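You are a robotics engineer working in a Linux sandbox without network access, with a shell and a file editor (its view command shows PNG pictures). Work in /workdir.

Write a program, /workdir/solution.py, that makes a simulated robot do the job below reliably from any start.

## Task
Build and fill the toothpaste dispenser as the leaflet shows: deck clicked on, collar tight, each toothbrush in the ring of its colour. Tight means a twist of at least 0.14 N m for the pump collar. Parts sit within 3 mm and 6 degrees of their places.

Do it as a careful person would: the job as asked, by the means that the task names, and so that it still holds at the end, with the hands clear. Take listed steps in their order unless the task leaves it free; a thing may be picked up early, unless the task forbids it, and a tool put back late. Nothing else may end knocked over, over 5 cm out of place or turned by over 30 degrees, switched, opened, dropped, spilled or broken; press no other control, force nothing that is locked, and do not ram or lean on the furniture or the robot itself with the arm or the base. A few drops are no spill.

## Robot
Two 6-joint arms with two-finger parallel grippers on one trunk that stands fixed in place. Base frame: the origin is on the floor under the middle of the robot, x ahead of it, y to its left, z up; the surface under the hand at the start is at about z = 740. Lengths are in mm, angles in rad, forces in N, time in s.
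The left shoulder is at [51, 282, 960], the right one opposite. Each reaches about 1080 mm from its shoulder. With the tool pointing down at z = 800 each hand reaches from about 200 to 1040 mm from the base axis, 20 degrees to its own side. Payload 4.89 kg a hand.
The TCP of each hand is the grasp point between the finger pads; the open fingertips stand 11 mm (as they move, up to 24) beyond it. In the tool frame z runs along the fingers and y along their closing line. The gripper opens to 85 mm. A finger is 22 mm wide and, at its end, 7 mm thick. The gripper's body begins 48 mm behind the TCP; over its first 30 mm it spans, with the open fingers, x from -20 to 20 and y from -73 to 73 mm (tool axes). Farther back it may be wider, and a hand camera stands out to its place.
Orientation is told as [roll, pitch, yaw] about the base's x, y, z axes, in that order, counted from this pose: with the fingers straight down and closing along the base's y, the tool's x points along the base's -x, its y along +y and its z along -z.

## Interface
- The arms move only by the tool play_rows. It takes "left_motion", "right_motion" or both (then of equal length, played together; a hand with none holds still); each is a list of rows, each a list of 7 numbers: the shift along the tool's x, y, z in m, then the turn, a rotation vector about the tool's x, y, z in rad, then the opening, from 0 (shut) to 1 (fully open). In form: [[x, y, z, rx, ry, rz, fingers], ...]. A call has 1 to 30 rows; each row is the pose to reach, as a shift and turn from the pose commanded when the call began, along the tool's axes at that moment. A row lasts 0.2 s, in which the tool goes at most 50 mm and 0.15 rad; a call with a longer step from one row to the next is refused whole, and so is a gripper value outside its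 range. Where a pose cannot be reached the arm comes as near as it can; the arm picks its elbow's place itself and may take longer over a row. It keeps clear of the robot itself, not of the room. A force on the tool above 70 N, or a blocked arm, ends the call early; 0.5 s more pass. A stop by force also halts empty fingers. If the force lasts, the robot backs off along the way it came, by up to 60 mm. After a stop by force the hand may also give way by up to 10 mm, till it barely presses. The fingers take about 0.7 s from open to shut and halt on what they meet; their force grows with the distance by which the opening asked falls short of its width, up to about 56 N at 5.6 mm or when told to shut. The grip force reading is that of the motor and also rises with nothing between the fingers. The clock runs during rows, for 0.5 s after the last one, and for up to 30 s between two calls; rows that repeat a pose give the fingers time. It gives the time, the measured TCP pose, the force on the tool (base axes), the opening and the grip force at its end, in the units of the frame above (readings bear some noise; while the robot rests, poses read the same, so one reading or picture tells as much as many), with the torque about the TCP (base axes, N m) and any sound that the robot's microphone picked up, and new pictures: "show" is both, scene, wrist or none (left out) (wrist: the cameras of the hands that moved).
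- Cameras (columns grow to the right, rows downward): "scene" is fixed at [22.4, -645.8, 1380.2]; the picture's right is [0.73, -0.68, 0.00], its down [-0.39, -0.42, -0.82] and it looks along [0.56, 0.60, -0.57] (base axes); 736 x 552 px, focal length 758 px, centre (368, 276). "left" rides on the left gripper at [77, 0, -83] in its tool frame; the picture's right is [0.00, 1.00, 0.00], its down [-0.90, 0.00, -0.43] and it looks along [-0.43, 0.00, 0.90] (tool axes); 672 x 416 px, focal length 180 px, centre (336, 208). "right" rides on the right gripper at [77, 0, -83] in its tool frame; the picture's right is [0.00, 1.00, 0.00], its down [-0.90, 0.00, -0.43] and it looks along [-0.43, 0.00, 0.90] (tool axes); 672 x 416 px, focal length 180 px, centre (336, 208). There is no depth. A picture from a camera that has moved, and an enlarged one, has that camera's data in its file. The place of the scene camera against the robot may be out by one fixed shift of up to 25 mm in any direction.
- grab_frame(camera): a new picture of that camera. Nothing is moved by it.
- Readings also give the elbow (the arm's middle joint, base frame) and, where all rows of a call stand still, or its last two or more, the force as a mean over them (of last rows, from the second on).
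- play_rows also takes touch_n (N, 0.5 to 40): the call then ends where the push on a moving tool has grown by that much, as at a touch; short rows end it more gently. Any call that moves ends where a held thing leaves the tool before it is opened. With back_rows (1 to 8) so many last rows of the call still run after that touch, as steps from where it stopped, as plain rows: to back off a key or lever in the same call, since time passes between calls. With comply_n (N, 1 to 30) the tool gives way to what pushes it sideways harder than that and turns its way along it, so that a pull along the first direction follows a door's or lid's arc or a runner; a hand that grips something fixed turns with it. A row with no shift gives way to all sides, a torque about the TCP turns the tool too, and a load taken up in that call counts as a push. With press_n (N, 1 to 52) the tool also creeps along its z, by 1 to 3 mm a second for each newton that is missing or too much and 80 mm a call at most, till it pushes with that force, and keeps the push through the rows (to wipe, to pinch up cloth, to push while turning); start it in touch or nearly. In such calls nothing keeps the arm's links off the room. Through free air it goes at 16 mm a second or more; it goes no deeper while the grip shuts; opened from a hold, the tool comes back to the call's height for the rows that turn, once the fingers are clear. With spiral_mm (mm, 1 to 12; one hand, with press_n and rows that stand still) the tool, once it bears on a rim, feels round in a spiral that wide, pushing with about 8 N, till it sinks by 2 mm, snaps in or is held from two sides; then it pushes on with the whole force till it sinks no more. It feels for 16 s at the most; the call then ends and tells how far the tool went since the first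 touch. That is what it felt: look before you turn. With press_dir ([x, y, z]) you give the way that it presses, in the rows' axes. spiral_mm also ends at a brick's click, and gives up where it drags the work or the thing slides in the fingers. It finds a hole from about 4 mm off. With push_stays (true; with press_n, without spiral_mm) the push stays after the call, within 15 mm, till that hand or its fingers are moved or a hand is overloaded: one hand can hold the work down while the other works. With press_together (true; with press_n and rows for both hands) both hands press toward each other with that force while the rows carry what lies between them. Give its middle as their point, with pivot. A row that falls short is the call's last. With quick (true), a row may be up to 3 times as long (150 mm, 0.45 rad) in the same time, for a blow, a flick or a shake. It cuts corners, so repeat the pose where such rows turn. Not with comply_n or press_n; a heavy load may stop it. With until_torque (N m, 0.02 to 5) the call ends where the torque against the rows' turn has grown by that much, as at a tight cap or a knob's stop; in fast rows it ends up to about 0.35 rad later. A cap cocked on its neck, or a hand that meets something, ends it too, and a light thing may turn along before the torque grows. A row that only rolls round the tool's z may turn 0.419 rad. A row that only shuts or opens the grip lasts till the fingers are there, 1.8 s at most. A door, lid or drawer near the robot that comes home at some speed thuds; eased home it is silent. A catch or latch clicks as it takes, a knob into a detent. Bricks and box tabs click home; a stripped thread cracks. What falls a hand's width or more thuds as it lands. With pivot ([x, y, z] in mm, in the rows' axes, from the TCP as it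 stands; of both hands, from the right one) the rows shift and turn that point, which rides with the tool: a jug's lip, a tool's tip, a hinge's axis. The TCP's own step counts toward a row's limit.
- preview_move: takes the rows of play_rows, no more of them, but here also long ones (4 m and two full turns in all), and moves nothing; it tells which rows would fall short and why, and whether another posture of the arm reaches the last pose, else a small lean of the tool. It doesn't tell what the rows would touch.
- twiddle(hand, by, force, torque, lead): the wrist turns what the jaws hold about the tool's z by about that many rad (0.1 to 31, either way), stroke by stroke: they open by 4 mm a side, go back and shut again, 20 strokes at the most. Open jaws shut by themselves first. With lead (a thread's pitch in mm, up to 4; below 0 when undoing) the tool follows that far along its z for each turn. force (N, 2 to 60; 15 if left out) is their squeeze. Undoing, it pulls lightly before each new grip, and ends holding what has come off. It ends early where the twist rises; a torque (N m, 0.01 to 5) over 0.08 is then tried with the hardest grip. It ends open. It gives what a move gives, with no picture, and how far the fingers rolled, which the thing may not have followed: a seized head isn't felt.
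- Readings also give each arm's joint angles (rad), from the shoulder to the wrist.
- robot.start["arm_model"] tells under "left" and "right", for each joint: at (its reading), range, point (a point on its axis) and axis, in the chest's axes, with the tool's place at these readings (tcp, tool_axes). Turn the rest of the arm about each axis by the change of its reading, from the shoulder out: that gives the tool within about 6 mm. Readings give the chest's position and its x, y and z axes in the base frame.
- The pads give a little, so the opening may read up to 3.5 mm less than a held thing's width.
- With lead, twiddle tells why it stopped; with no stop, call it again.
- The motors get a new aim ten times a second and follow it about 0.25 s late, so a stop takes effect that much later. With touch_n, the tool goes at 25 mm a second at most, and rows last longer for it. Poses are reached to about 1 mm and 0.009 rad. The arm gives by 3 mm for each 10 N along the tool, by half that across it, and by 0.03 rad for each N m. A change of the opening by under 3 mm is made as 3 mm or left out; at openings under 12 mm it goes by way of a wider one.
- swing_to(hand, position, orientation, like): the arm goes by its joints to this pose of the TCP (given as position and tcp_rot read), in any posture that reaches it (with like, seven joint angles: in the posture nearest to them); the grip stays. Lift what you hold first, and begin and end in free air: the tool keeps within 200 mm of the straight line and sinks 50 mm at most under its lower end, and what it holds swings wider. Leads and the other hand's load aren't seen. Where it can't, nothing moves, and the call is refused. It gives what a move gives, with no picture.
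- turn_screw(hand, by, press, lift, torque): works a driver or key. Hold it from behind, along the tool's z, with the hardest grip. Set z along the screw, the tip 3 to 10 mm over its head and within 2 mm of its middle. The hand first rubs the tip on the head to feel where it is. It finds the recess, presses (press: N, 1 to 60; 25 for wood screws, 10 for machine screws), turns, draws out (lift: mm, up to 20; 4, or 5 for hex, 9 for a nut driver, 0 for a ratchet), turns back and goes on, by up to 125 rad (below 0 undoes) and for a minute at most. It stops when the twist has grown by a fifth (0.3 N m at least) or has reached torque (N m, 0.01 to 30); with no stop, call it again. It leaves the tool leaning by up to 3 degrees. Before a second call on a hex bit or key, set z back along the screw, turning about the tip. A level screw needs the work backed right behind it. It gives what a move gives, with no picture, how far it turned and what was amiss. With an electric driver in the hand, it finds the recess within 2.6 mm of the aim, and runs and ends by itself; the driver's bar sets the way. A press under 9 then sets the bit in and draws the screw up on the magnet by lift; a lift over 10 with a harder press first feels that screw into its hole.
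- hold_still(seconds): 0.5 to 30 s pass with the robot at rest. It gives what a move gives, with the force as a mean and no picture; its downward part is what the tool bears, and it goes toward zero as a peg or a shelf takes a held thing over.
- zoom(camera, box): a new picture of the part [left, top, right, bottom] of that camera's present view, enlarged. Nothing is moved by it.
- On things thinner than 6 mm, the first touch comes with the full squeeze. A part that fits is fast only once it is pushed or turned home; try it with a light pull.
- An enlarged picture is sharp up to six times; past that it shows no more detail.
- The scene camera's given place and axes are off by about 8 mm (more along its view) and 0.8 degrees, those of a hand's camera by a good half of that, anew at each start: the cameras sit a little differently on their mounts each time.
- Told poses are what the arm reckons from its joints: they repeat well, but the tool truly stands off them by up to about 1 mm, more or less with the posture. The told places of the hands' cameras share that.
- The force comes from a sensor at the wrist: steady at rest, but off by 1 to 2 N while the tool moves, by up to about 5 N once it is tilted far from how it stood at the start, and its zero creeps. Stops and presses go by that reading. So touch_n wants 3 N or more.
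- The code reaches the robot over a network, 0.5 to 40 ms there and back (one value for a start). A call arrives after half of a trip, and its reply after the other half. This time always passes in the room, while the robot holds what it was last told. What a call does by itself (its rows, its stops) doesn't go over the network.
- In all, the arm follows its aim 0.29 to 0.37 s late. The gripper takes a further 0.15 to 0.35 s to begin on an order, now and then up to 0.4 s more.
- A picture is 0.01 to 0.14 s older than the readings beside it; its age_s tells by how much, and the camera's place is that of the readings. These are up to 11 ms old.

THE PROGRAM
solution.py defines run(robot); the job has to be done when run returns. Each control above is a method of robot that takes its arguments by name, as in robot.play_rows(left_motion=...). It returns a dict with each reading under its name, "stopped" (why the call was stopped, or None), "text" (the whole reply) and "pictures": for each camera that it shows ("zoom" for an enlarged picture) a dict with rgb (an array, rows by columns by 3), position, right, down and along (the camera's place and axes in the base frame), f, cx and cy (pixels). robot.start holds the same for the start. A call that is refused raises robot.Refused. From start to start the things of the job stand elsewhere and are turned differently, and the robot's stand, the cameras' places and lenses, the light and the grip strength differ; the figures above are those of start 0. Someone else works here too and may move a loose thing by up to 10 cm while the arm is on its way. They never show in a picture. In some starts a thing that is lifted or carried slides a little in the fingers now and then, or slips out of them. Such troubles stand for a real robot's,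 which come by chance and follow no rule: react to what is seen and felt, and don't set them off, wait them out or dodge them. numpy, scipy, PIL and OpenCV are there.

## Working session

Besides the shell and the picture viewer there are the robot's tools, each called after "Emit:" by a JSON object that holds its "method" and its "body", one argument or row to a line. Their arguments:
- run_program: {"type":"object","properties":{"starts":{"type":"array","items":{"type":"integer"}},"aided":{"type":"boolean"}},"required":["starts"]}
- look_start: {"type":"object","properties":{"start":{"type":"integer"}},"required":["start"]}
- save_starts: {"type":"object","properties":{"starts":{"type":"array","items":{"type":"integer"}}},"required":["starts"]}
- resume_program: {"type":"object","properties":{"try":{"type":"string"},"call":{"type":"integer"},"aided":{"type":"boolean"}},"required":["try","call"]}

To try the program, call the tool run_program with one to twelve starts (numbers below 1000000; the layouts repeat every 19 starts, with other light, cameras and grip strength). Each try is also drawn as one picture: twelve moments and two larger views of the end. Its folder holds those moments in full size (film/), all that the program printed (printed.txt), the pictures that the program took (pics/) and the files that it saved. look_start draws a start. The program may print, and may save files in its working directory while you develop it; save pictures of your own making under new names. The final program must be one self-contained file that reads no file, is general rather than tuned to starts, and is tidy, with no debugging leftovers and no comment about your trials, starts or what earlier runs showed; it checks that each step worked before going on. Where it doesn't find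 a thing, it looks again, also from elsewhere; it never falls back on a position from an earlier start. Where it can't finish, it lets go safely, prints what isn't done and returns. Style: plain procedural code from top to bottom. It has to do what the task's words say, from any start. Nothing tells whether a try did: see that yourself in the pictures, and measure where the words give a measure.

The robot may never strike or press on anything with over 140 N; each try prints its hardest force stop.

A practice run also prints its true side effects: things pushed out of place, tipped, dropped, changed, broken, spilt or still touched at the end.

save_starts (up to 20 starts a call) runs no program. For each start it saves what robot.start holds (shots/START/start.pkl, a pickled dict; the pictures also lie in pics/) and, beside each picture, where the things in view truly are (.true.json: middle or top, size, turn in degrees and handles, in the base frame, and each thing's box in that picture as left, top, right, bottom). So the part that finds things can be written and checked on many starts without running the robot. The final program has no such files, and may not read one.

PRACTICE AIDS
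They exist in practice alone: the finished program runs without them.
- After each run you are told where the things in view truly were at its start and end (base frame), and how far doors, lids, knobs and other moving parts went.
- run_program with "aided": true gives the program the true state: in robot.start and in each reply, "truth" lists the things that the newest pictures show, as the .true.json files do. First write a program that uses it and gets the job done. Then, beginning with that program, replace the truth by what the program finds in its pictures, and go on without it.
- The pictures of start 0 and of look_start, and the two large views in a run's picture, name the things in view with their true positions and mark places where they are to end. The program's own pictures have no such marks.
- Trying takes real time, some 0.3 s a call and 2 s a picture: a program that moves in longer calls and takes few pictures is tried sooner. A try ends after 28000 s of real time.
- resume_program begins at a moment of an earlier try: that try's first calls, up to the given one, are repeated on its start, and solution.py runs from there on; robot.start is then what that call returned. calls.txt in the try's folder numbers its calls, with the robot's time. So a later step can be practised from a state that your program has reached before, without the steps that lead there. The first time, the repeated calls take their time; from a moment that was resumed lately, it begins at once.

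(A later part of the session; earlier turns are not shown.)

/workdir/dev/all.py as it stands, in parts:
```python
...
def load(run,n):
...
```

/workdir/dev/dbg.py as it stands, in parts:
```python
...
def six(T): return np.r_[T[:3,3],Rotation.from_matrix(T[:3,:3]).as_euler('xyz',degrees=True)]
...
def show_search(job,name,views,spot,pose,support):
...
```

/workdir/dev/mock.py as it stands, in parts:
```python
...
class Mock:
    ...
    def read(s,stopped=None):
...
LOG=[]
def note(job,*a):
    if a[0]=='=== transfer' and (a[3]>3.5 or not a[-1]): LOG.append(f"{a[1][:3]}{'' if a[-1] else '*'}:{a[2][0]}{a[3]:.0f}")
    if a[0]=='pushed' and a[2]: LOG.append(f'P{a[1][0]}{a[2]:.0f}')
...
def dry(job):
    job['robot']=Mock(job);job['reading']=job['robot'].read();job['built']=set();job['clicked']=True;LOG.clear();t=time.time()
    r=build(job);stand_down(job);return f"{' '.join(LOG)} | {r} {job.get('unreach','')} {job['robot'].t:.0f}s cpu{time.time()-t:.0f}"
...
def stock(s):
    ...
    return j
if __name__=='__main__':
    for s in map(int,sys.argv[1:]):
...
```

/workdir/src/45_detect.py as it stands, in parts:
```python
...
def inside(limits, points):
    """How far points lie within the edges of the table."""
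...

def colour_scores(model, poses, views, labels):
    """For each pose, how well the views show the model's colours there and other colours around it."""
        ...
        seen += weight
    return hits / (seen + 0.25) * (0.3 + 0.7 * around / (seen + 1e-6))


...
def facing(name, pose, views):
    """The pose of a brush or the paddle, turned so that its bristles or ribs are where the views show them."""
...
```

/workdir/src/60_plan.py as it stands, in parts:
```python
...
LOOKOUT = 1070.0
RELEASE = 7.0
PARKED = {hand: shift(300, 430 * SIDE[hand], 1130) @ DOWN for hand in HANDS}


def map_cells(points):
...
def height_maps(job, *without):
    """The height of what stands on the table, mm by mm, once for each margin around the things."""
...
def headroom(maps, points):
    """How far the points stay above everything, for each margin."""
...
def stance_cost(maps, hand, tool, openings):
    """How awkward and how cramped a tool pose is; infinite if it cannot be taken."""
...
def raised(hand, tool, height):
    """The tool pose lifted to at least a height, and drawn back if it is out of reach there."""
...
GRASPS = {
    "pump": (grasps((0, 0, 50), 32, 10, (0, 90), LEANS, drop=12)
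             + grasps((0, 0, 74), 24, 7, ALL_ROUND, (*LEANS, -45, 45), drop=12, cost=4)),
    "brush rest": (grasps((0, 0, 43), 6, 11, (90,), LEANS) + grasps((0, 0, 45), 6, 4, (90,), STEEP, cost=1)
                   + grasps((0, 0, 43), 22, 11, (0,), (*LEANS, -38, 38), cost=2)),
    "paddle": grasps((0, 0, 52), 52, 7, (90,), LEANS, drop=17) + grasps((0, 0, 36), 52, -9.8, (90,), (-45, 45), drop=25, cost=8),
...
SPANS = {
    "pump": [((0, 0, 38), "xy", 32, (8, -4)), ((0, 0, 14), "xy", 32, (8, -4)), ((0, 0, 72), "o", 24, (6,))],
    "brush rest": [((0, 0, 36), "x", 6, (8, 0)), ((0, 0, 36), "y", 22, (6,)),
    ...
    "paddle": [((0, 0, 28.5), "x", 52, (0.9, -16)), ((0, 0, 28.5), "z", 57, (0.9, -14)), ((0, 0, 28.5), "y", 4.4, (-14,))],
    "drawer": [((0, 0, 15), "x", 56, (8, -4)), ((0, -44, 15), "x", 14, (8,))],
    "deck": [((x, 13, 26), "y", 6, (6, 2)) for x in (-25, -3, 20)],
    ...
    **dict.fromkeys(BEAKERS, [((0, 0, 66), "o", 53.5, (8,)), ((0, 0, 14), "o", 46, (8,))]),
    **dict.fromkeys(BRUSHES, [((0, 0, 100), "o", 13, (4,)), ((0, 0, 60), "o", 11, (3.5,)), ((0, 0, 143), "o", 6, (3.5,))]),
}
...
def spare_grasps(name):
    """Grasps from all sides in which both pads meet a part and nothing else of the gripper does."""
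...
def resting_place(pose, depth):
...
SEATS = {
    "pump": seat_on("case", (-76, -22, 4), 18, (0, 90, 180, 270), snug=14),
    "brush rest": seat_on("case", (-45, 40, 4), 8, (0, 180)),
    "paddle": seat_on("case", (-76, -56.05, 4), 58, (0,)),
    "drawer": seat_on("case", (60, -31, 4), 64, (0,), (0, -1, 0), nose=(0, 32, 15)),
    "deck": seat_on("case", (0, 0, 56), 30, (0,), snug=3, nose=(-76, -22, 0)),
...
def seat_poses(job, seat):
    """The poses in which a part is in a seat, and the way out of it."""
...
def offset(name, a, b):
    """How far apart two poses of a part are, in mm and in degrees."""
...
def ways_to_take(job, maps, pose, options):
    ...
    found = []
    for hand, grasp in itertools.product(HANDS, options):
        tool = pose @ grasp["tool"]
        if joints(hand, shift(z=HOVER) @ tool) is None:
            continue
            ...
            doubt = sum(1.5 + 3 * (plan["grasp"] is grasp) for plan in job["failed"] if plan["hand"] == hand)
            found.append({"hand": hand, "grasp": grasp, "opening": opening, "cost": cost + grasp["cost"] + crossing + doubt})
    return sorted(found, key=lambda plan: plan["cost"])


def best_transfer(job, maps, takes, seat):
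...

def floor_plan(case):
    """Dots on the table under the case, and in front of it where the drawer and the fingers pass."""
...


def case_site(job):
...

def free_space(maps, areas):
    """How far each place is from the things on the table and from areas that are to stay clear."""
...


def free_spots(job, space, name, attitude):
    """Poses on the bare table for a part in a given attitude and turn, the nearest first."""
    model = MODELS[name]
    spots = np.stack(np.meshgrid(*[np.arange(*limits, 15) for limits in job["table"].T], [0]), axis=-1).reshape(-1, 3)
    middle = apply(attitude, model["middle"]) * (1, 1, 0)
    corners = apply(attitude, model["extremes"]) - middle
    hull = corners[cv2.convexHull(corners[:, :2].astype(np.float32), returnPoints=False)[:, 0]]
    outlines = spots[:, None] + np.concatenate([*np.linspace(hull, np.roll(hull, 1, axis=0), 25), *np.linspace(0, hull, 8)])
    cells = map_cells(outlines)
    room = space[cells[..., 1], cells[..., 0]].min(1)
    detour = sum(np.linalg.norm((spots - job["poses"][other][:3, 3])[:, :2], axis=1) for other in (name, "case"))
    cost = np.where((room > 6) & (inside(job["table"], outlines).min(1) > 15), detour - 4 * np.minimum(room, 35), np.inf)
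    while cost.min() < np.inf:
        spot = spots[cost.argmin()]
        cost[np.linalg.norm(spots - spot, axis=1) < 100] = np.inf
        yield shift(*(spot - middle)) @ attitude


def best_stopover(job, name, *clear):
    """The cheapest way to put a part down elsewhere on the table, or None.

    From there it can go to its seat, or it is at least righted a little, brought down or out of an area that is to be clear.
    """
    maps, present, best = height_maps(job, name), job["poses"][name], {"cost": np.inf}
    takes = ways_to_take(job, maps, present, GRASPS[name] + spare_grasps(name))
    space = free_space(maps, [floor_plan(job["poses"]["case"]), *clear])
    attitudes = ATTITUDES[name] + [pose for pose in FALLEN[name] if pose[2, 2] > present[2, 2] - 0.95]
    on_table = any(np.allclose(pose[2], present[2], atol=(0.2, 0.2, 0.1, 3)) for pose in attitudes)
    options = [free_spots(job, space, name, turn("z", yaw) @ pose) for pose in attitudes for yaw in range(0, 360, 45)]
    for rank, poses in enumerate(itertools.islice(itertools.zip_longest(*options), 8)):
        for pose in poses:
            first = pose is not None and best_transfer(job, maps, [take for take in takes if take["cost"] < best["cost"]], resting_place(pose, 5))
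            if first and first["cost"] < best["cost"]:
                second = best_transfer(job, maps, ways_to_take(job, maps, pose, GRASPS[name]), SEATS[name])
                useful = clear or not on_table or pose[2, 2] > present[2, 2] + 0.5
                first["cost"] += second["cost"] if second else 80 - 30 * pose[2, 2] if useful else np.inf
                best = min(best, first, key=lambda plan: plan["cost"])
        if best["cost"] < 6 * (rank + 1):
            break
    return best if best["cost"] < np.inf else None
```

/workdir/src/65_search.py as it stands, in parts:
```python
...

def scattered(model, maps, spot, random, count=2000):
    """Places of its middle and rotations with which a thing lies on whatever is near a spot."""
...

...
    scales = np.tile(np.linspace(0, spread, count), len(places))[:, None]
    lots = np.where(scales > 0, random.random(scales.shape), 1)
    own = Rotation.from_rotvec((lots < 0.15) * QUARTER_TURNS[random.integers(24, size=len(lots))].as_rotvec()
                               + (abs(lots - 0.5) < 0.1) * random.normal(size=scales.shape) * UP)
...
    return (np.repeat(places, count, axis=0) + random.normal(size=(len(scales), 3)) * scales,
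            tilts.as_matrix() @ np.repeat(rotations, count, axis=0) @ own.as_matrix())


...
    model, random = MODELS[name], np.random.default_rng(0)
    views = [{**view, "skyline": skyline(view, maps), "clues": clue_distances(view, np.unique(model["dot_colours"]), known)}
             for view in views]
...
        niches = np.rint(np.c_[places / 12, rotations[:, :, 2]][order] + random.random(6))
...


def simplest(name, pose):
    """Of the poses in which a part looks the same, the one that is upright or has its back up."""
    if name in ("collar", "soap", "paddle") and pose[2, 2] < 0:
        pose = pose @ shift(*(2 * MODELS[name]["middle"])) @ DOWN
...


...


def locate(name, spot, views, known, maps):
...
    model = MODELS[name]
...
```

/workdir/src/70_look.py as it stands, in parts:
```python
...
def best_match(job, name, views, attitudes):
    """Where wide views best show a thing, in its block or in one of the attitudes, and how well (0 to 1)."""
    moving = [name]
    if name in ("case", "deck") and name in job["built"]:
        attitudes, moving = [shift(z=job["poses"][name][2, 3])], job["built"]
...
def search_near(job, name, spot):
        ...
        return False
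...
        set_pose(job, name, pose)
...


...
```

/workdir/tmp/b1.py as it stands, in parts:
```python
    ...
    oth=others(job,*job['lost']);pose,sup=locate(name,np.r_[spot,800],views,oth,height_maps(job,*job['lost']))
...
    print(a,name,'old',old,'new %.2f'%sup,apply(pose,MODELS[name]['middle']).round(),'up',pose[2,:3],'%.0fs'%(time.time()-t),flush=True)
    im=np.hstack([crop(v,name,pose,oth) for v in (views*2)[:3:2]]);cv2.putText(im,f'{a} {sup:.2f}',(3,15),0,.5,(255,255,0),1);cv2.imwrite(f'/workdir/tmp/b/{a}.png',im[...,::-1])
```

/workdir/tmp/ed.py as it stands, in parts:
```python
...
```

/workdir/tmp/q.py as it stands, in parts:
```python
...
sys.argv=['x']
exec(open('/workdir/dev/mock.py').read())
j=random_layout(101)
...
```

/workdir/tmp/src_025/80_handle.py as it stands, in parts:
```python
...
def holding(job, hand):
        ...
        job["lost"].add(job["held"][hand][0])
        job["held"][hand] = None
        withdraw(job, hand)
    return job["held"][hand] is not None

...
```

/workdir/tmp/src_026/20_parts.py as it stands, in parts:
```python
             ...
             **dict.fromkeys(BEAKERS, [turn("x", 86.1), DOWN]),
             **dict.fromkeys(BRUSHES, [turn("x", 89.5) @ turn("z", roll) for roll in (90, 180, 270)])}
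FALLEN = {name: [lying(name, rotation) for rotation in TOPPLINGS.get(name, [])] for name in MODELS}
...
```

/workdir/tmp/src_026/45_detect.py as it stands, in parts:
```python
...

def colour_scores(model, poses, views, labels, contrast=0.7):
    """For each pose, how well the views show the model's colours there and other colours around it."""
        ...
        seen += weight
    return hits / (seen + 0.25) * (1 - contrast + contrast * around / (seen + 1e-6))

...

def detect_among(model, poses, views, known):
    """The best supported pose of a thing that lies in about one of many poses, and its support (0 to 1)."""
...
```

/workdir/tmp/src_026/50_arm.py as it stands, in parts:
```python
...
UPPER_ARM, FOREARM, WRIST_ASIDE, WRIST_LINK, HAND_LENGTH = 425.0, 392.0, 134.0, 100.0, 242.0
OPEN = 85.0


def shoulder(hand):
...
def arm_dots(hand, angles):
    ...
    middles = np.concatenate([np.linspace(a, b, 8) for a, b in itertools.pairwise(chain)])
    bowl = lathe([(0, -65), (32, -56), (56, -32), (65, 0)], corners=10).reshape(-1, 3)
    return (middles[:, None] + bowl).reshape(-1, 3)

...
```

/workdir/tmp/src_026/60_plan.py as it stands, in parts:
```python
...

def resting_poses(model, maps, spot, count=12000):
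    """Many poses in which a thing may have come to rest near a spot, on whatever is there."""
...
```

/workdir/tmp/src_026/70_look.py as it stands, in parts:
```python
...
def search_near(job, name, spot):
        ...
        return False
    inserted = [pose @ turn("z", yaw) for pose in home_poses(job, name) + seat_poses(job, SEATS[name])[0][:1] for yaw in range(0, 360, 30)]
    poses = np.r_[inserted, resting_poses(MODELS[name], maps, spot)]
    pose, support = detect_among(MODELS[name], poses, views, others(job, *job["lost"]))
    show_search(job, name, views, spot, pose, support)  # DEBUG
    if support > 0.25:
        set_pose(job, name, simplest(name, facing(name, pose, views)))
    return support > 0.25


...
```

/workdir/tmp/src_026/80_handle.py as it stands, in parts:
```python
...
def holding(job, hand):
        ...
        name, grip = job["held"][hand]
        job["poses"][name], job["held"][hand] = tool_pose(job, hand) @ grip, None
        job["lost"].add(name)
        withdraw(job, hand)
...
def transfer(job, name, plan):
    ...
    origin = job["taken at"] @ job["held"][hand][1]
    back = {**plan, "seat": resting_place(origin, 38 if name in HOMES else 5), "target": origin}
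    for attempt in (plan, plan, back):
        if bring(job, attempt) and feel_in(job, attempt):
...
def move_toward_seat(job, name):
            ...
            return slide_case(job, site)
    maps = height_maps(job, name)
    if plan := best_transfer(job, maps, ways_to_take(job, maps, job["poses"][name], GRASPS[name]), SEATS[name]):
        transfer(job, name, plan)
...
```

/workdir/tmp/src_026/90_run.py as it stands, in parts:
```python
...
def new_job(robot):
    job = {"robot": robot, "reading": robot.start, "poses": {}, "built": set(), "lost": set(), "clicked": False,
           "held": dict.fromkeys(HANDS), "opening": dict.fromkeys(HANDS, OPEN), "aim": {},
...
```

View /workdir/tmp/o.png

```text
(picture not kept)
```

```bash
cd /workdir/tmp && export OMP_NUM_THREADS=1 && cat > e.py <<'E'
from ed import *
fn('45_detect.py','detect_among','')
fn('60_plan.py','resting_poses','')
sub('45_detect.py','def colour_scores(model, poses, views, labels, contrast=0.7):','def colour_scores(model, poses, views, labels):')
sub('45_detect.py','(1 - contrast + contrast * around / (seen + 1e-6))','(0.3 + 0.7 * around / (seen + 1e-6))')
sub('65_search.py','count=30000','count=2000')
fn('70_look.py','simplest','')
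fn('65_search.py','varied','''
def varied(model, places, rotations, spread, random, count=70):
    """Each place and rotation, along with some that are a little off it, rolled or turned over."""
    scales = np.tile(np.linspace(0, spread, count), len(places))[:, None]
    lots = np.where(scales > 0, random.random(scales.shape), 1)
    own = Rotation.from_rotvec((lots < 0.15) * QUARTER_TURNS[random.integers(24, size=len(lots))].as_rotvec()
                               + (abs(lots - 0.5) < 0.1) * random.normal(size=scales.shape) * UP)
    tilts = Rotation.from_rotvec(random.normal(size=(len(scales), 3)) * scales * 2.5 / np.ptp(model["corners"], axis=0).max())
    return (np.repeat(places, count, axis=0) + random.normal(size=(len(scales), 3)) * scales,
            tilts.as_matrix() @ np.repeat(rotations, count, axis=0) @ own.as_matrix())
''')
fn('65_search.py','locate','''
def rough_pose(name, spot, views, known, maps):
    """The best supported pose of a part that lies in any way near a spot, narrowed down from many guesses."""
    model, random = MODELS[name], np.random.default_rng(0)
    views = [{**view, "skyline": skyline(view, maps), "clues": clue_distances(view, np.unique(model["dot_colours"]), known)}
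             for view in views]
    batches = [scattered(model, maps, spot, random) for _ in range(20)]
    for spread in np.geomspace(7, 0.8, 24):
        scores = np.concatenate([clue_scores(name, *batch, views, spread) for batch in batches])
        places, rotations = map(np.concatenate, zip(*batches))
        order = np.argsort(-scores / (1 + np.square((places - spot)[:, :2] / 200).sum(1)))
        niches = np.rint(np.c_[places / 12, rotations[:, :, 2]][order] + random.random(6))
        best = order[np.sort(np.unique(niches, axis=0, return_index=True)[1])[:int(24 * spread)]]
        batches = [varied(model, places[some], rotations[some], spread, random) for some in np.array_split(best, len(best) // 30 + 1)]
    pose = shift(*places[best[0]])
    pose[:3, :3] = rotations[best[0]]
    return pose @ shift(*-model["middle"])


def simplest(name, pose):
    """Of the poses in which a part looks the same, the one that is upright or has its back up."""
    if name in ("collar", "soap", "paddle") and pose[2, 2] < 0:
        pose = pose @ shift(*(2 * MODELS[name]["middle"])) @ DOWN
    turns = range(360) if name in ROUND else [heading(twin) for twin in SEATS[name]["poses"]]
    return max((pose @ turn("z", angle) for angle in turns), key=lambda twin: twin[2, 1])


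def laid_like(model, pose, attitude):
    """The pose with the tilt and the height of an attitude."""
    middle = apply(pose, model["middle"])
    tilt = Rotation.align_vectors([UP], [pose[:3, :3] @ attitude[2, :3]])[0].as_rotvec()
    return nudged(pose, np.r_[(apply(attitude, model["middle"]) - middle) * UP, tilt], middle)


def locate(name, spot, views, known, maps):
    """The pose of a part near a spot, flat on the table if that fits about as well, and the share of its outline found."""
    model = MODELS[name]
    pose, found = fit(model, rough_pose(name, spot, views, known, maps), views, known, LOOSE, tries=4)
    pose = simplest(name, facing(name, pose, views))
    laid = [laid_like(model, pose, attitude) for attitude in ATTITUDES[name] + FALLEN[name]]
    fits = [fit(model, option, views, known, STANDING, tries=4) for option in laid if max(offset(name, option, pose)) < 12]
    return max([(pose, 0.85 * found), *fits], key=lambda result: result[1])
''')
sub('70_look.py','''    inserted = [pose @ turn("z", yaw) for pose in home_poses(job, name) + seat_poses(job, SEATS[name])[0][:1] for yaw in range(0, 360, 30)]
    poses = np.r_[inserted, resting_poses(MODELS[name], maps, spot)]
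    pose, support = detect_among(MODELS[name], poses, views, others(job, *job["lost"]))
    show_search(job, name, views, spot, pose, support)  # DEBUG
    if support > 0.25:
        set_pose(job, name, simplest(name, facing(name, pose, views)))
    return support > 0.25
''','''    pose, found = locate(name, spot, views, others(job, *job["lost"]), maps)
    show_search(job, name, views, spot, pose, found)  # DEBUG
    if found > 0.22:
        set_pose(job, name, pose)
    return found > 0.22
''')
E
python3 e.py; cd ..; python3 - <<'E'
s=open('/workdir/tmp/b1.py').read()
s=s.replace("'clue %.2f'%DBG[0],","").replace("    print(a,name","    pickle.dump((name,pose,sup,job),open(f'/workdir/tmp/b/{a}.pkl','wb'))\n    print(a,name")
open('/workdir/tmp/b1.py','w').write(s)
E
A="10:33 10:57 10:95 10:119 11:33 11:53 11:91 12:33 12:51 12:70 12:98 12:133 13:93 13:129 13:153 13:208 13:227 14:91"; B="14:118 14:199 14:218 14:268 15:33 15:108 15:190 17:87 17:121 17:146 17:165 17:206 18:126 18:1302 18:1379 18:1422 18:1450"
cat > tmp/mem.py <<'E'
import subprocess,resource,sys
subprocess.run(sys.argv[1:]);print('MB',resource.getrusage(resource.RUSAGE_CHILDREN).ru_maxrss/1e3)
E
(python3 tmp/mem.py python3 tmp/b1.py $A > tmp/a.txt 2>&1 & python3 tmp/mem.py python3 tmp/b1.py $B > tmp/b.txt 2>&1; wait); cat tmp/a.txt tmp/b.txt | sed 's/  */ /g; s/old [0-9.]* //'
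```

```text
10:33 pump new 0.51 [591. 69. 756.] up [-0. 1. 0.] 12s
10:57 brush rest new 0.47 [690. -23. 806.] up [-0.58 0.13 0.8 ] 12s
10:95 paddle new 0.43 [608. 75. 769.] up [0. 0. 1.] 13s
10:119 deck new 0.50 [536. -76. 785.] up [0.02 0.51 0.86] 15s
11:33 pump new 0.42 [773. -26. 767.] up [0.48 0.88 0.04] 11s
11:53 brush rest new 0.44 [802. 47. 784.] up [-0.21 0. 0.98] 11s
11:91 paddle new 0.34 [742. 39. 761.] up [-0.34 0.91 0.22] 11s
12:33 pump new 0.57 [751. 65. 781.] up [ 0. -0. 1.] 11s
12:51 brush rest new 0.46 [810. 30. 829.] up [-0. 0.01 1. ] 8s
12:70 paddle new 0.52 [656. 84. 742.] up [0. 1. 0.] 11s
12:98 drawer new 0.57 [594. -86. 755.] up [-0. 0. 1.] 11s
12:133 deck new 0.40 [637. -33. 784.] up [-0. 0.55 0.84] 12s
13:93 collar new 0.38 [807. -21. 760.] up [0.01 0.71 0.7 ] 8s
13:129 soap holder new 0.57 [846. -89. 748.] up [-0. -0. -1.] 8s
13:153 soap new 0.40 [761. -48. 836.] up [0.02 0.01 1. ] 10s
13:208 second beaker new 0.49 [870. 234. 764.] up [0. 1. 0.07] 11s
13:227 red brush new 0.37 [ 654. -295. 747.] up [0.98 0.22 0.01] 11s
14:91 collar new 0.55 [676. -56. 816.] up [-0. 0. 1.] 10s
MB 323.612
14:118 soap holder new 0.52 [665. -81. 828.] up [ 0.14 0.37 -0.92] 11s
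14:199 second beaker new 0.50 [690. 256. 764.] up [-0. 1. 0.07] 12s
14:218 red brush new 0.44 [ 545. -330. 746.] up [-0.98 0.22 0.01] 13s
14:268 green brush new 0.32 [ 432. -206. 749.] up [-0. -1. 0.01] 14s
15:33 pump new 0.37 [764. -97. 766.] up [ 0.42 0.91 -0.01] 10s
15:108 paddle new 0.51 [745. 161. 742.] up [-0. 1. 0.] 11s
15:190 yellow brush new 0.44 [813. 250. 746.] up [-0.97 0.25 0.01] 11s
17:87 collar new 0.39 [634. 171. 817.] up [0. 0.01 1. ] 10s
17:121 soap holder new 0.67 [523. -7. 748.] up [-0. 0. -1.] 11s
17:146 second beaker new 0.47 [ 659. -272. 764.] up [0. 1. 0.07] 11s
17:165 red brush new 0.44 [529. 102. 747.] up [0.97 0.24 0.01] 11s
17:206 green brush new 0.44 [852. 137. 746.] up [0.96 0.29 0.01] 8s
18:126 soap holder new 0.48 [579. -41. 822.] up [-0. 0.01 1. ] 11s
18:1302 first beaker new 0.45 [ 638. -225. 764.] up [0. 1. 0.07] 11s
18:1379 red brush new 0.28 [712. -56. 792.] up [-0.55 -0.68 0.48] 11s
18:1422 green brush new 0.34 [487. -64. 747.] up [0.04 1. 0.04] 11s
18:1450 green brush new 0.41 [486. -63. 748.] up [-0.02 1. 0.04] 11s
MB 318.508
```

```bash
cd /workdir/tmp && export OMP_NUM_THREADS=1 && cat > e.py <<'E'
from ed import *
sub('20_parts.py','[turn("x", 89.5) @ turn("z", roll) for roll in (90, 180, 270)]','[turn("x", 87.9), *[turn("x", 89.5) @ turn("z", roll) for roll in (-76, 76, 180)]]')
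E
python3 e.py; cd ..; cat > dev/mock2.py <<'E'
# re-grasp planning after drops: saved real falls (a:b) or random ones (part seeds...)
import sys;ARG=sys.argv[1:];sys.argv=['x']
exec(open('/workdir/dev/mock.py').read())
def note(job,*a):
    if a[0]=='=== transfer': LOG.append(f"{a[1][:6]}{'' if a[-1] else '*'}:{a[2][0]}{a[3]:.0f}")
    elif a[0].startswith('==='): LOG.append(a[0][4:])
def trial(job,name):
    job['lost']=set();job['held']=dict.fromkeys(HANDS);job['aim']={h:PARKED[h] for h in HANDS};job['opening']=dict.fromkeys(HANDS,85.)
    job['robot']=Mock(job);job['reading']=job['robot'].read();LOG.clear();t=time.time()
    ok=install(job,name);return ok,f"{' '.join(LOG)} {'unreach' if job.get('unreach') else ''} cpu{time.time()-t:.0f}"
def fallen(name,seed):
    r=np.random.default_rng(seed);job=stock(seed%19);job['built']={'case'};job['failed']=[]
    for n in SEATS:
        if n=='drawer': set_pose(job,'case',case_site(job))
        if n==name: break
        job['poses'][n]=seat_poses(job,SEATS[n])[0][0];job['built'].add(n)
    maps=height_maps(job,name);A=ATTITUDES[name]+FALLEN[name];k=seed%len(A);a,b=middle_of(job,name),middle_of(job,'case')
    while True:
        p=a+(b-a)*r.uniform(.2,1)+r.normal(size=3)*70;T=turn('z',r.uniform(0,360))@A[k];T=shift(*(p-apply(T,MODELS[name]['middle']))[:2])@T
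        d=apply(T,np.r_[MODELS[name]['dots'],MODELS[name]['extremes']])
        if headroom(maps,d)[0]>-.5 and inside(job['table'],d).min()>0: break
    job['poses'][name]=T;return job,k
if __name__=='__main__' and ARG:
  if ':' in ARG[0]:
    for a in ARG:
        name,pose,sup,job=pickle.load(open(f'/workdir/tmp/b/{a}.pkl','rb'))
        for n in job.get('skipped',()): job['poses'][n]=seat_poses(job,SEATS[n])[0][0];job['built'].add(n)
        for o in [laid_like(MODELS[name],pose,A) for A in FALLEN[name]]:
            if max(offset(name,o,pose))<5: pose=o
        set_pose(job,name,pose);print(a,name,*trial(job,name),flush=True)
  else:
    for name in ARG[2:]:
        name=name.replace('_',' ');bad=[];t=time.time();n=0
        for seed in range(int(ARG[0]),int(ARG[1])):
            job,k=fallen(name,seed);ok,txt=trial(job,name);n+=txt.count(':')
            if not ok: bad.append(f'{seed}/a{k}')
        print(name,'failed',len(bad),' '.join(bad),'moves',n,'cpu%.0f'%(time.time()-t),flush=True)
E
A="10:57 10:119 11:33 11:53 11:91 12:70 12:133 13:93 13:153 13:227 14:218"; B="14:268 15:33 15:108 15:190 17:87 17:121 17:165 17:206 18:1379 18:1422"
(timeout 560 python3 dev/mock2.py $A > tmp/a.txt 2>&1 & timeout 560 python3 dev/mock2.py $B > tmp/b.txt 2>&1; wait); cat tmp/a.txt tmp/b.txt
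```

```text
10:57 brush rest True brush :r3  cpu1
10:119 deck True deck:r1  cpu0
11:33 pump False deck*:l4  cpu10
11:53 brush rest True brush :l3  cpu0
11:91 paddle False   cpu3
12:70 paddle False deck*:l1 drawer*:l2  cpu14
12:133 deck True deck:r2  cpu1
13:93 collar True collar:r11  cpu1
13:153 soap True soap:r0  cpu1
13:227 red brush True red br:r13  cpu0
14:218 red brush True red br:r13  cpu0
14:268 green brush False   cpu11
15:33 pump False   cpu4
15:108 paddle False drawer*:r51 tube*:l9  cpu16
15:190 yellow brush False yellow*:l21 yellow*:l21 yellow*:l21 yellow*:l21 yellow*:l21 yellow*:l21 yellow*:l21 yellow*:l21 yellow*:l21 yellow*:l21 yellow*:l21 yellow*:l21 yellow*:l21 yellow*:l21  cpu115
17:87 collar True collar:l2  cpu1
17:121 soap holder False   cpu5
17:165 red brush True red br:l13  cpu0
17:206 green brush False   cpu8
18:1379 red brush False red br*:l91  cpu21
18:1422 green brush False   cpu10
```

```bash
cd /workdir && export OMP_NUM_THREADS=1; (timeout 570 python3 dev/mock2.py 0 16 pump brush_rest paddle drawer deck collar > tmp/a.txt 2>&1 & timeout 570 python3 dev/mock2.py 0 16 soap_holder soap first_beaker tube green_brush > tmp/b.txt 2>&1; wait); cat tmp/a.txt tmp/b.txt
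```

```text
pump failed 1 15/a1 moves 19 cpu46
brush rest failed 1 9/a1 moves 22 cpu48
paddle failed 12 0/a0 1/a1 2/a0 3/a1 4/a0 5/a1 6/a0 8/a0 9/a1 10/a0 12/a0 13/a1 moves 30 cpu236
drawer failed 9 2/a2 3/a3 4/a4 7/a2 8/a3 9/a4 12/a2 13/a3 14/a4 moves 32 cpu220
deck failed 0  moves 16 cpu10
soap holder failed 7 1/a1 2/a2 4/a1 5/a2 7/a1 10/a1 14/a2 moves 23 cpu166
soap failed 6 1/a1 5/a1 7/a1 9/a1 11/a1 15/a1 moves 13 cpu66bash:  7656 Killed                     timeout 570 python3 dev/mock2.py 0 16 soap_holder soap first_beaker tube green_brush > tmp/b.txt 2>&1
```

```bash
cd /workdir/tmp && export OMP_NUM_THREADS=1 && cat > e.py <<'E'
from ed import *
fn('60_plan.py','free_space','''
def free_space(maps, table, areas):
    """How far each place is from the table's edge, from the things on it and from areas that are to stay clear."""
    free = cv2.rectangle(np.zeros(maps.shape[:2], np.uint8), *map_cells(table + [[12], [-12]]), 1, -1)
    free[maps[:, :, -1] > TABLE + 0.5] = 0
    for area in areas:
        cv2.fillConvexPoly(free, cv2.convexHull(map_cells(area)), 0)
    return cv2.distanceTransform(free, cv2.DIST_L2, 3)
''')
fn('60_plan.py','free_spots','''
def free_spots(job, space, name, attitude):
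    """A few poses on the bare table for a part in a given attitude and turn, the nearest first."""
    spots = np.stack(np.meshgrid(*[np.arange(*limits, 15) for limits in job["table"].T], [0]), axis=-1).reshape(-1, 3)
    middle = apply(attitude, MODELS[name]["middle"]) * (1, 1, 0)
    corners = apply(attitude, MODELS[name]["extremes"]) - middle
    hull = corners[cv2.convexHull(corners[:, :2].astype(np.float32), returnPoints=False)[:, 0]]
    outline = np.concatenate([*np.linspace(hull, np.roll(hull, 1, axis=0), 25), *np.linspace(0, hull, 8)])
    room = np.min([space[tuple(map_cells(spots + point).T[::-1])] for point in outline], axis=0)
    detour = sum(np.linalg.norm((spots - job["poses"][other][:3, 3])[:, :2], axis=1) for other in (name, "case"))
    cost, poses = np.where(room > 6, detour - 4 * np.minimum(room, 35), np.inf), []
    while cost.min() < np.inf and len(poses) < 7:
        spot = spots[cost.argmin()]
        cost[np.linalg.norm(spots - spot, axis=1) < 110] = np.inf
        poses.append(shift(*(spot - middle)) @ attitude)
    return poses


def stopovers(job, space, name, attitudes):
    """Seats in which a part can be put down for the time being, on the table or in its block, and their costs."""
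    found = [(resting_place(pose, 5), 1 + rank / 2) for attitude in attitudes for yaw in range(0, 360, 45)
             for rank, pose in enumerate(free_spots(job, space, name, turn("z", yaw) @ attitude))]
    if name in job["homes"]:
        found += [(resting_place(job["homes"][name] @ turn("z", yaw), HOME_DEPTH), 1)
                  for yaw in range(0, 360, 30 if name in BRUSHES else 180)]
    return found
''')
fn('60_plan.py','best_stopover','''
def best_stopover(job, name, *clear):
    """The first move on the cheapest way by which a part gets to its seat after being put down elsewhere, or None.

    If there are areas to clear, any place outside them will do.
    """
    maps, options = height_maps(job, name), GRASPS[name] + spare_grasps(name)
    space = free_space(maps, job["table"], [floor_plan(job["poses"]["case"]), *clear])
    takes = ways_to_take(job, maps, job["poses"][name], options)
    for attitudes in (ATTITUDES[name], ATTITUDES[name] + FALLEN[name]):
        stops = stopovers(job, space, name, attitudes)
        if not (takes and stops):
            continue
        costs, onward = np.full((len(stops), 2 * len(options)), np.inf), np.zeros((len(stops), 1))
        for k, (seat, extra) in enumerate(stops):
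            for way in ways_to_take(job, maps, seat["poses"][0], options):
                costs[k, way["number"]] = way["cost"] + extra
            last = best_transfer(job, maps, ways_to_take(job, maps, seat["poses"][0], GRASPS[name]), SEATS[name])
            onward[k] = last["cost"] if last else 100 if clear else np.inf
        for _ in range(3):
            onward = np.minimum(onward, (costs + (costs + onward).min(0)).min(1, keepdims=True))
        totals = (costs + onward).T
        take = min(takes, key=lambda way: way["cost"] + totals[way["number"]].min())
        if totals[take["number"]].min() < np.inf:
            seat = stops[totals[take["number"]].argmin()][0]
            return {**take, "seat": seat, "target": seat["poses"][0]}
    return None
''')
sub('60_plan.py','for hand, grasp in itertools.product(HANDS, options):\n        tool = pose @ grasp["tool"]\n        if joints(','for number, (hand, grasp) in enumerate(itertools.product(HANDS, options)):\n        tool = pose @ grasp["tool"]\n        if tool[2, 2] > -0.45 or joints(')
sub('60_plan.py','''found.append({"hand": hand, "grasp": grasp, "opening": opening, "cost": cost + grasp["cost"] + crossing + doubt})''','''found.append({"number": number, "hand": hand, "grasp": grasp, "opening": opening,
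                          "cost": cost + grasp["cost"] + crossing + doubt})''')
sub('60_plan.py','RELEASE = 7.0\n','RELEASE = 7.0\nHOME_DEPTH = 38.0\n')
sub('80_handle.py','''    back = {**plan, "seat": resting_place(origin, 38 if name in HOMES else 5), "target": origin}
''','''    if name in HOMES:
        job["homes"].setdefault(name, origin)
    back = {**plan, "seat": resting_place(origin, HOME_DEPTH if name in HOMES else 5), "target": origin}
''')
sub('80_handle.py','''    job["poses"][name], job["held"][hand] = tool_pose(job, hand) @ grip, None
    set_fingers(''','''    job["held"][hand] = None
    set_pose(job, name, tool_pose(job, hand) @ grip)
    set_fingers(''')
sub('90_run.py','"poses": {}, "built"','"poses": {}, "homes": {}, "built"')
sub('60_plan.py','''    "pump": [((0, 0, 38), "xy", 32, (8, -4)), ((0, 0, 14), "xy", 32, (8, -4)), ((0, 0, 72), "o", 24, (6,))],''','''    "pump": [*[((0, 0, z), "xy", 32, (8, -2, -8)) for z in (14, 38)], ((0, 0, 72), "o", 24, (6, 2))],''')
sub('60_plan.py','''((0, -44, 15), "x", 14, (8,))],''','''((0, -44, 15), "x", 14, (8,)), ((0, 0, 15), "z", 30, (-12, -22))],''')
sub('60_plan.py','''[((0, 0, 100), "o", 13, (4,)), ((0, 0, 60), "o", 11, (3.5,)), ((0, 0, 143), "o", 6, (3.5,))]''','''[((0, 0, z), "o", width, (3.5, -4.5)) for z, width in ((65, 11), (100, 13), (143, 6))]''')
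sub('70_look.py','''    moving = [name]
''','''    if not views:
        return None, 0.0
    moving = [name]
''')
E
python3 e.py; cd ..; python3 - <<'E'
s=open('/workdir/dev/mock.py').read()
s=s.replace("job['clicked']=True;","job['clicked']=True;job['homes']={};")
open('/workdir/dev/mock.py','w').write(s)
s=open('/workdir/dev/mock2.py').read()
s=s.replace("job['failed']=[]\n","job['failed']=[];job['homes']={n:job['poses'][n] for n in HOMES}\n")
s=s.replace("        set_pose(job,name,pose);","        job['homes']={n:p for n,p in stock(int(a.split(':')[0]))['poses'].items() if n in HOMES};set_pose(job,name,pose);")
open('/workdir/dev/mock2.py','w').write(s)
E
A="11:33 11:91 12:70 14:268 15:33 15:108"; B="15:190 17:121 17:206 18:1379 18:1422"
(timeout 560 python3 tmp/mem.py python3 dev/mock2.py $A > tmp/a.txt 2>&1 & timeout 560 python3 tmp/mem.py python3 dev/mock2.py $B > tmp/b.txt 2>&1; wait); cat tmp/a.txt tmp/b.txt
```

```text
11:33 pump True pump*:r16 pump:r9  cpu359
11:91 paddle False   cpu2
12:70 paddle True paddle*:l10 paddle:l0  cpu2
14:268 green brush True green *:r12 green :r1  cpu27
15:190 yellow brush True yellow*:l11 yellow:r1  cpu32
17:121 soap holder True soap h*:r7 soap h*:r11 soap h*:r11 soap h:r0  cpu182
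17:206 green brush True green *:l18 green :r1  cpu31
```

```bash
cd /workdir/tmp && export OMP_NUM_THREADS=1 && cat > e.py <<'E'
from ed import *
fn('60_plan.py','best_stopover','''
def best_stopover(job, name, *clear):
    """The first move on the cheapest way by which a part gets to its seat after being put down elsewhere, or None.

    If there are areas to clear, any place outside them will do.
    """
    maps = height_maps(job, name)
    space = free_space(maps, job["table"], [floor_plan(job["poses"]["case"]), *clear])
    takes = ways_to_take(job, maps, job["poses"][name], GRASPS[name] + spare_grasps(name))[:120]
    diagonal = [{"hand": hand, "grasp": grasp} for hand in HANDS for grasp in spare_grasps(name)
                if abs(grasp["tool"][:3, 1]).max() > 0.96 and abs(grasp["tool"][:3, 2]).max() < 0.72]
    for attitudes, holds in ((ATTITUDES[name], takes), (ATTITUDES[name] + FALLEN[name], takes + diagonal)):
        if not (takes and (stops := stopovers(job, space, name, attitudes))):
            continue
        costs = np.array([[stance_cost(maps, hold["hand"], seat["poses"][0] @ hold["grasp"]["tool"], (hold["grasp"]["width"] + RELEASE,))
                           + hold["grasp"]["cost"] + extra for hold in holds] for seat, extra in stops])
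        lasts = [direct_transfer(job, maps, name, seat["poses"][0]) for seat, _ in stops]
        onward = np.array([[last["cost"] if last else 100 if clear else np.inf] for last in lasts])
        for _ in range(3):
            onward = np.minimum(onward, (costs + (costs + onward).min(0)).min(1, keepdims=True))
        totals = (costs + onward)[:, :len(takes)] + [take["cost"] for take in takes]
        if totals.min() < np.inf:
            stop, take = np.unravel_index(totals.argmin(), totals.shape)
            return {**takes[take], "seat": stops[stop][0], "target": stops[stop][0]["poses"][0]}
    return None
''')
sub('60_plan.py','def floor_plan(case):','''def direct_transfer(job, maps, name, pose):
    return best_transfer(job, maps, ways_to_take(job, maps, pose, GRASPS[name]), SEATS[name])


def floor_plan(case):''')
sub('80_handle.py','''    maps = height_maps(job, name)
    if plan := best_transfer(job, maps, ways_to_take(job, maps, job["poses"][name], GRASPS[name]), SEATS[name]):''','''    if plan := direct_transfer(job, height_maps(job, name), name, job["poses"][name]):''')
sub('50_arm.py','''    bowl = lathe([(0, -65), (32, -56), (56, -32), (65, 0)], corners=10).reshape(-1, 3)
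    return (middles[:, None] + bowl).reshape(-1, 3)''','''    return (middles[:, None] + BOWL).reshape(-1, 3)''')
sub('50_arm.py','OPEN = 85.0\n','OPEN = 85.0\nBOWL = np.unique(lathe([(0, -65), (32, -56), (56, -32), (65, 0)], corners=10).reshape(-1, 3), axis=0)\n')
sub('60_plan.py','for number, (hand, grasp) in enumerate(itertools.product(HANDS, options)):\n        tool = pose @ grasp["tool"]\n        if tool[2, 2] > -0.45 or joints(','for hand, grasp in itertools.product(HANDS, options):\n        tool = pose @ grasp["tool"]\n        if joints(')
sub('60_plan.py','''found.append({"number": number, "hand": hand, "grasp": grasp, "opening": opening,
                          "cost": cost + grasp["cost"] + crossing + doubt})''','''found.append({"hand": hand, "grasp": grasp, "opening": opening, "cost": cost + grasp["cost"] + crossing + doubt})''')
E
python3 e.py; cd ..; 
A="11:33 12:70 14:268 15:33 15:108"; B="15:190 17:121 17:206 18:1379 18:1422"
(timeout 560 python3 tmp/mem.py python3 dev/mock2.py $A > tmp/a.txt 2>&1 & timeout 560 python3 tmp/mem.py python3 dev/mock2.py $B > tmp/b.txt 2>&1; wait); cat tmp/a.txt tmp/b.txt
```

```text
11:33 pump True pump*:r16 pump:r9  cpu45
12:70 paddle True paddle*:l10 paddle:l0  cpu1
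14:268 green brush True green *:r12 green :r1  cpu5
15:33 pump False   cpu51
15:108 paddle True drawer*:r1 tube*:l2 paddle*:l10 paddle:l0  cpu15
MB 237.872
15:190 yellow brush True yellow*:l11 yellow:r1  cpu5
17:121 soap holder True soap h*:l7 soap h*:r11 soap h*:r11 soap h:r0  cpu22
17:206 green brush True green *:l18 green :r1  cpu5
18:1379 red brush True red br*:l11 red br*:l10 red br:r0  cpu32
18:1422 green brush True green *:r12 green :r2  cpu5
MB 201.644
```

```bash
cd /workdir && sed -i 's/GRASPS\[name\] + spare_grasps(name))\[:120\]/GRASPS[name] + spare_grasps(name))/' src/60_plan.py && export OMP_NUM_THREADS=1; (timeout 1500 python3 dev/mock2.py 0 15 paddle drawer pump brush_rest collar > tmp/a.txt 2>&1 & timeout 1500 python3 dev/mock2.py 0 15 soap_holder soap first_beaker tube green_brush > tmp/b.txt 2>&1; wait); cat tmp/a.txt tmp/b.txt
```

```text
Still running in the background as job /tmp/bash_jobs.1000/5f4142b581c3 (pid 7822).
```

```bash
cd /workdir && cat > tmp/lt.sh <<'E'
#!/bin/bash
# tmp/lt.sh RUN T0 T1
awk -v a=$2 -v b=$3 '{x=$1; gsub(/[^0-9]/,"",x)} x+0>=a && x+0<=b' /workdir/runs/$1/log.txt | sed 's/np.float64//g; s/  */ /g; s/ c[0-9]*\]/]/; s/\[ /[/g; s/stopped in row/row/; s/ (left hand)//; s/ (right hand)//; s/\([0-9]\.[0-9][0-9]\)[0-9]*/\1/g' | cut -c1-${4:-200}
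E
chmod +x tmp/lt.sh; echo 17; tmp/lt.sh 026_start17 1600 1800 | head -30; echo 11; tmp/lt.sh 026_start11 282 315; echo 15; tmp/lt.sh 026_start15 568 670 | grep -v 'fit#.*case' | head -40
```

```text
17
[1600s] fit#201 green brush [0.37 0.39] d [0.2 0.4 -0.06] [0.34 -0.28 0.25]
[1606s] !!! DROP green brush [706.67 80.17 1108.23]
[1608s] > heard: thud
[1610s] TRAVEL FAILED right False [699.39 87.76 1008.41 179.68 24.59 -86.57]
[1613s] > right hand out of reach, approached as far as the arm can: row 2 (row 2: joint 3 at its end (1 is at the shoulder); short by 5.0 mm and 0.0 rad)
[1615s] lag right [-0.45 -1.07 -15.05]
[1622s] TRAVEL FAILED left True [746.65 -10.13 1070. 180. 0. 180. ]
[1635s] identify green brush 0.36 [859.88 45.34 745.64 0. -89.5 -86.73]
[1656s] search#206 3 green brush 0.14 spot [852.08 138.04] middle [854.26 126.87 745.22] [88.51 -2.65 -175.62]
[1700s] TRAVEL FAILED left True [744.63 117.85 972.52 180. 25. 45. ]
[1700s] search#208 2 green brush 0.04 spot [706.65 79.87] middle [704.54 53.81 961.59] [-147.58 -21.87 -167.57]
[1700s] TRAVEL FAILED left True [300. 430. 1130. 180. 0. 180.]
[1700s] TRAVEL FAILED left True [300. 430. 1130. 180. 0. 180.]
[1700s] TRAVEL FAILED left True [300. 430. 1130. 180. 0. 180.]
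[1700s] TRAVEL FAILED left True [300. 430. 1130. 180. 0. 180.]
[1700s] TRAVEL FAILED left True [570.76 150.17 1070. 180. 0. 180. ]
[1700s] TRAVEL FAILED left True [800.76 150.17 1070. 180. 0. 180. ]
[1700s] TRAVEL FAILED left True [800.76 410.17 1070. 180. 0. 180. ]
[1700s] TRAVEL FAILED left True [570.76 410.17 1070. 180. 0. 180. ]
11
[282s] search#37 4 pump 0.32 spot [763.4 -7.18] middle [772.72 -25.83 766.07] [85.44 -21.83 29.58]
[282s] === transfer pump left 20.4 54 [0. 26.73 45.16 -180. 75. 90. ] None
[314s] fit#38 pump [0.21 0.39] d [0.81 0.2 -0.3 ] [4.45 -7.35 -0.74]
[314s] === transfer deck left 3.5 28 [-3. 13. 44.1 180. 0. 180. ] None
15
[568s] identify brush rest 0.36 [842.27 67.51 740. 0. 0. -93.36]
[568s] === transfer brush rest left 2.4 28 [-0. -0. 56.6 -180. 0. -90. ] case
[573s] fit#72 brush rest [0.5 0.5] d [0.49 0.11 0. ] [0. 0. 0.05]
[581s] fit#73 brush rest [0.47 0.48] d [0.05 0.06 0. ] [0. 0. 0.09]
[584s] gripped brush rest 6.1 49.1 [0.2 -0.1 0.3]
[587s] fit#74 brush rest [0.54 0.53] d [-0.3 -0.14 -0.28] [-0.04 -0.05 -0.49]
[593s] lag left [1.72 0.42 4.33]
[596s] lag left [1.82 0.02 3.93]
[596s] fit#76 brush rest [0.38 0.41] d [0.32 -0.94 -0.1 ] [-1.1 -0.4 0.3]
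[596s] insert brush rest [-0. 0.] left 28.84 off [1.57 -1.31 28.84]
[601s] lag left [3.03 2.37 8.62]
[602s] > row 4: touch
[602s] fit#78 brush rest [0.32 0.41] d [-0.06 0.55 1.52] [-1.01 -0.18 -0.4 ]
[602s] insert brush rest [0. -0.] left 26.43 off [5.06 -2.11 26.43]
[607s] lag left [4.71 3.55 10.57]
[608s] > row 5: touch
[608s] fit#80 brush rest [0.31 0.43] d [-0.28 -0.02 1.49] [-0.59 0.49 0.13]
[608s] insert brush rest [-0.6 0. ] left 26.89 off [5.3 -0.93 26.89]
[613s] lag left [5.66 4.63 9.76]
[615s] > row 5: touch
[615s] fit#82 brush rest [0.29 0.43] d [0.06 -0.33 1.27] [-0.37 0.95 -0.06]
[615s] insert brush rest [0.44 -0.41] left 26.93 off [5.51 -0.72 26.93]
[620s] lag left [5.26 4.04 9.1 ]
[621s] > row 5: touch
[621s] fit#84 brush rest [0.27 0.41] d [-0.41 0.05 1.46] [0.16 0.58 -0.08]
[621s] insert brush rest [-0.05 0.6 ] left 27.27 off [5.61 -0.1 27.27]
[626s] lag left [6.02 4.73 9.35]
[627s] > row 5: touch
[627s] fit#86 brush rest [0.3 0.41] d [0.02 0.4 1.76] [0.95 0.02 -0.15]
[627s] insert brush rest [-0.37 -0.48] left 28.03 off [5.59 0.49 28.03]
[632s] lag left [5.53 5.09 9.22]
[634s] > row 5: touch
[634s] fit#88 brush rest [0.31 0.41] d [-0.28 0.13 1.6 ] [0.41 0.03 0.08]
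[634s] insert brush rest [0.59 0.1 ] left 27.53 off [5.57 0.42 27.53]
[638s] lag left [5.24 4.74 8.61]
[640s] > row 5: touch
[640s] fit#90 brush rest [0.29 0.41] d [0.11 -0.21 1.05] [0.4 0.08 -0.23]
[640s] insert brush rest [-1.3 0. ] left 26.89 off [5.86 0.89 26.89]
[644s] lag left [5.56 4.87 9.74]
[646s] > row 6: touch
```

```bash
cd /workdir && export OMP_NUM_THREADS=1; cat > tmp/q.py <<'E'
exec(open('/workdir/dev/all.py').read())
v,job=load('026_start17',208);h='left';s=job['aim'][h];print(six(s),joints(h,s),job['lost'])
for n in job['lost']: print(n,six(job['poses'][n]))
maps=height_maps(job);d=gripper_dots(85)
for z in range(0,280,40):
    t=raised(h,s,s[2,3]+z);print(z,t is not None and (six(t),headroom(maps,apply(t,d))))
E
python3 tmp/q.py; cat tmp/a.txt tmp/b.txt
```

```text
[ 706.65   26.15  972.52 -180.     25.    -90.  ] [-0.49  0.84  0.81  1.79  1.95  2.1 ] {'green brush'}
green brush [ 709.2    79.73 1014.97    0.03   -0.18  -86.41]
0 (array([ 706.65,   26.15,  972.52, -180.  ,   25.  ,  -90.  ]), array([99.23, 99.23, 93.41, 77.29]))
40 (array([ 706.65,   26.15, 1012.52, -180.  ,   25.  ,  -90.  ]), array([139.23, 139.23, 133.41, 117.29]))
80 (array([ 706.65,   26.15, 1052.52, -180.  ,   25.  ,  -90.  ]), array([179.23, 179.23, 173.41, 157.29]))
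120 (array([ 706.65,   26.15, 1092.52, -180.  ,   25.  ,  -90.  ]), array([219.23, 219.23, 213.41, 197.29]))
160 (array([ 698.11,   31.35, 1132.52, -180.  ,   25.  ,  -90.  ]), array([262.72, 259.23, 259.23, 246.96]))
200 (array([ 672.48,   46.96, 1172.52, -180.  ,   25.  ,  -90.  ]), array([321.58, 321.58, 316.71, -33.83]))
240 (array([ 646.86,   62.56, 1212.52, -180.  ,   25.  ,  -90.  ]), array([14.6 ,  7.61,  6.07,  1.42]))
paddle failed 0  moves 31 cpu63
drawer failed 0  moves 51 cpu205
pump failed 0  moves 19 cpu138
brush rest failed 0  moves 23 cpu100
soap holder failed 0  moves 38 cpu148
soap failed 0  moves 27 cpu62
first beaker failed 2 7/a1 10/a1 moves 48 cpu588
```

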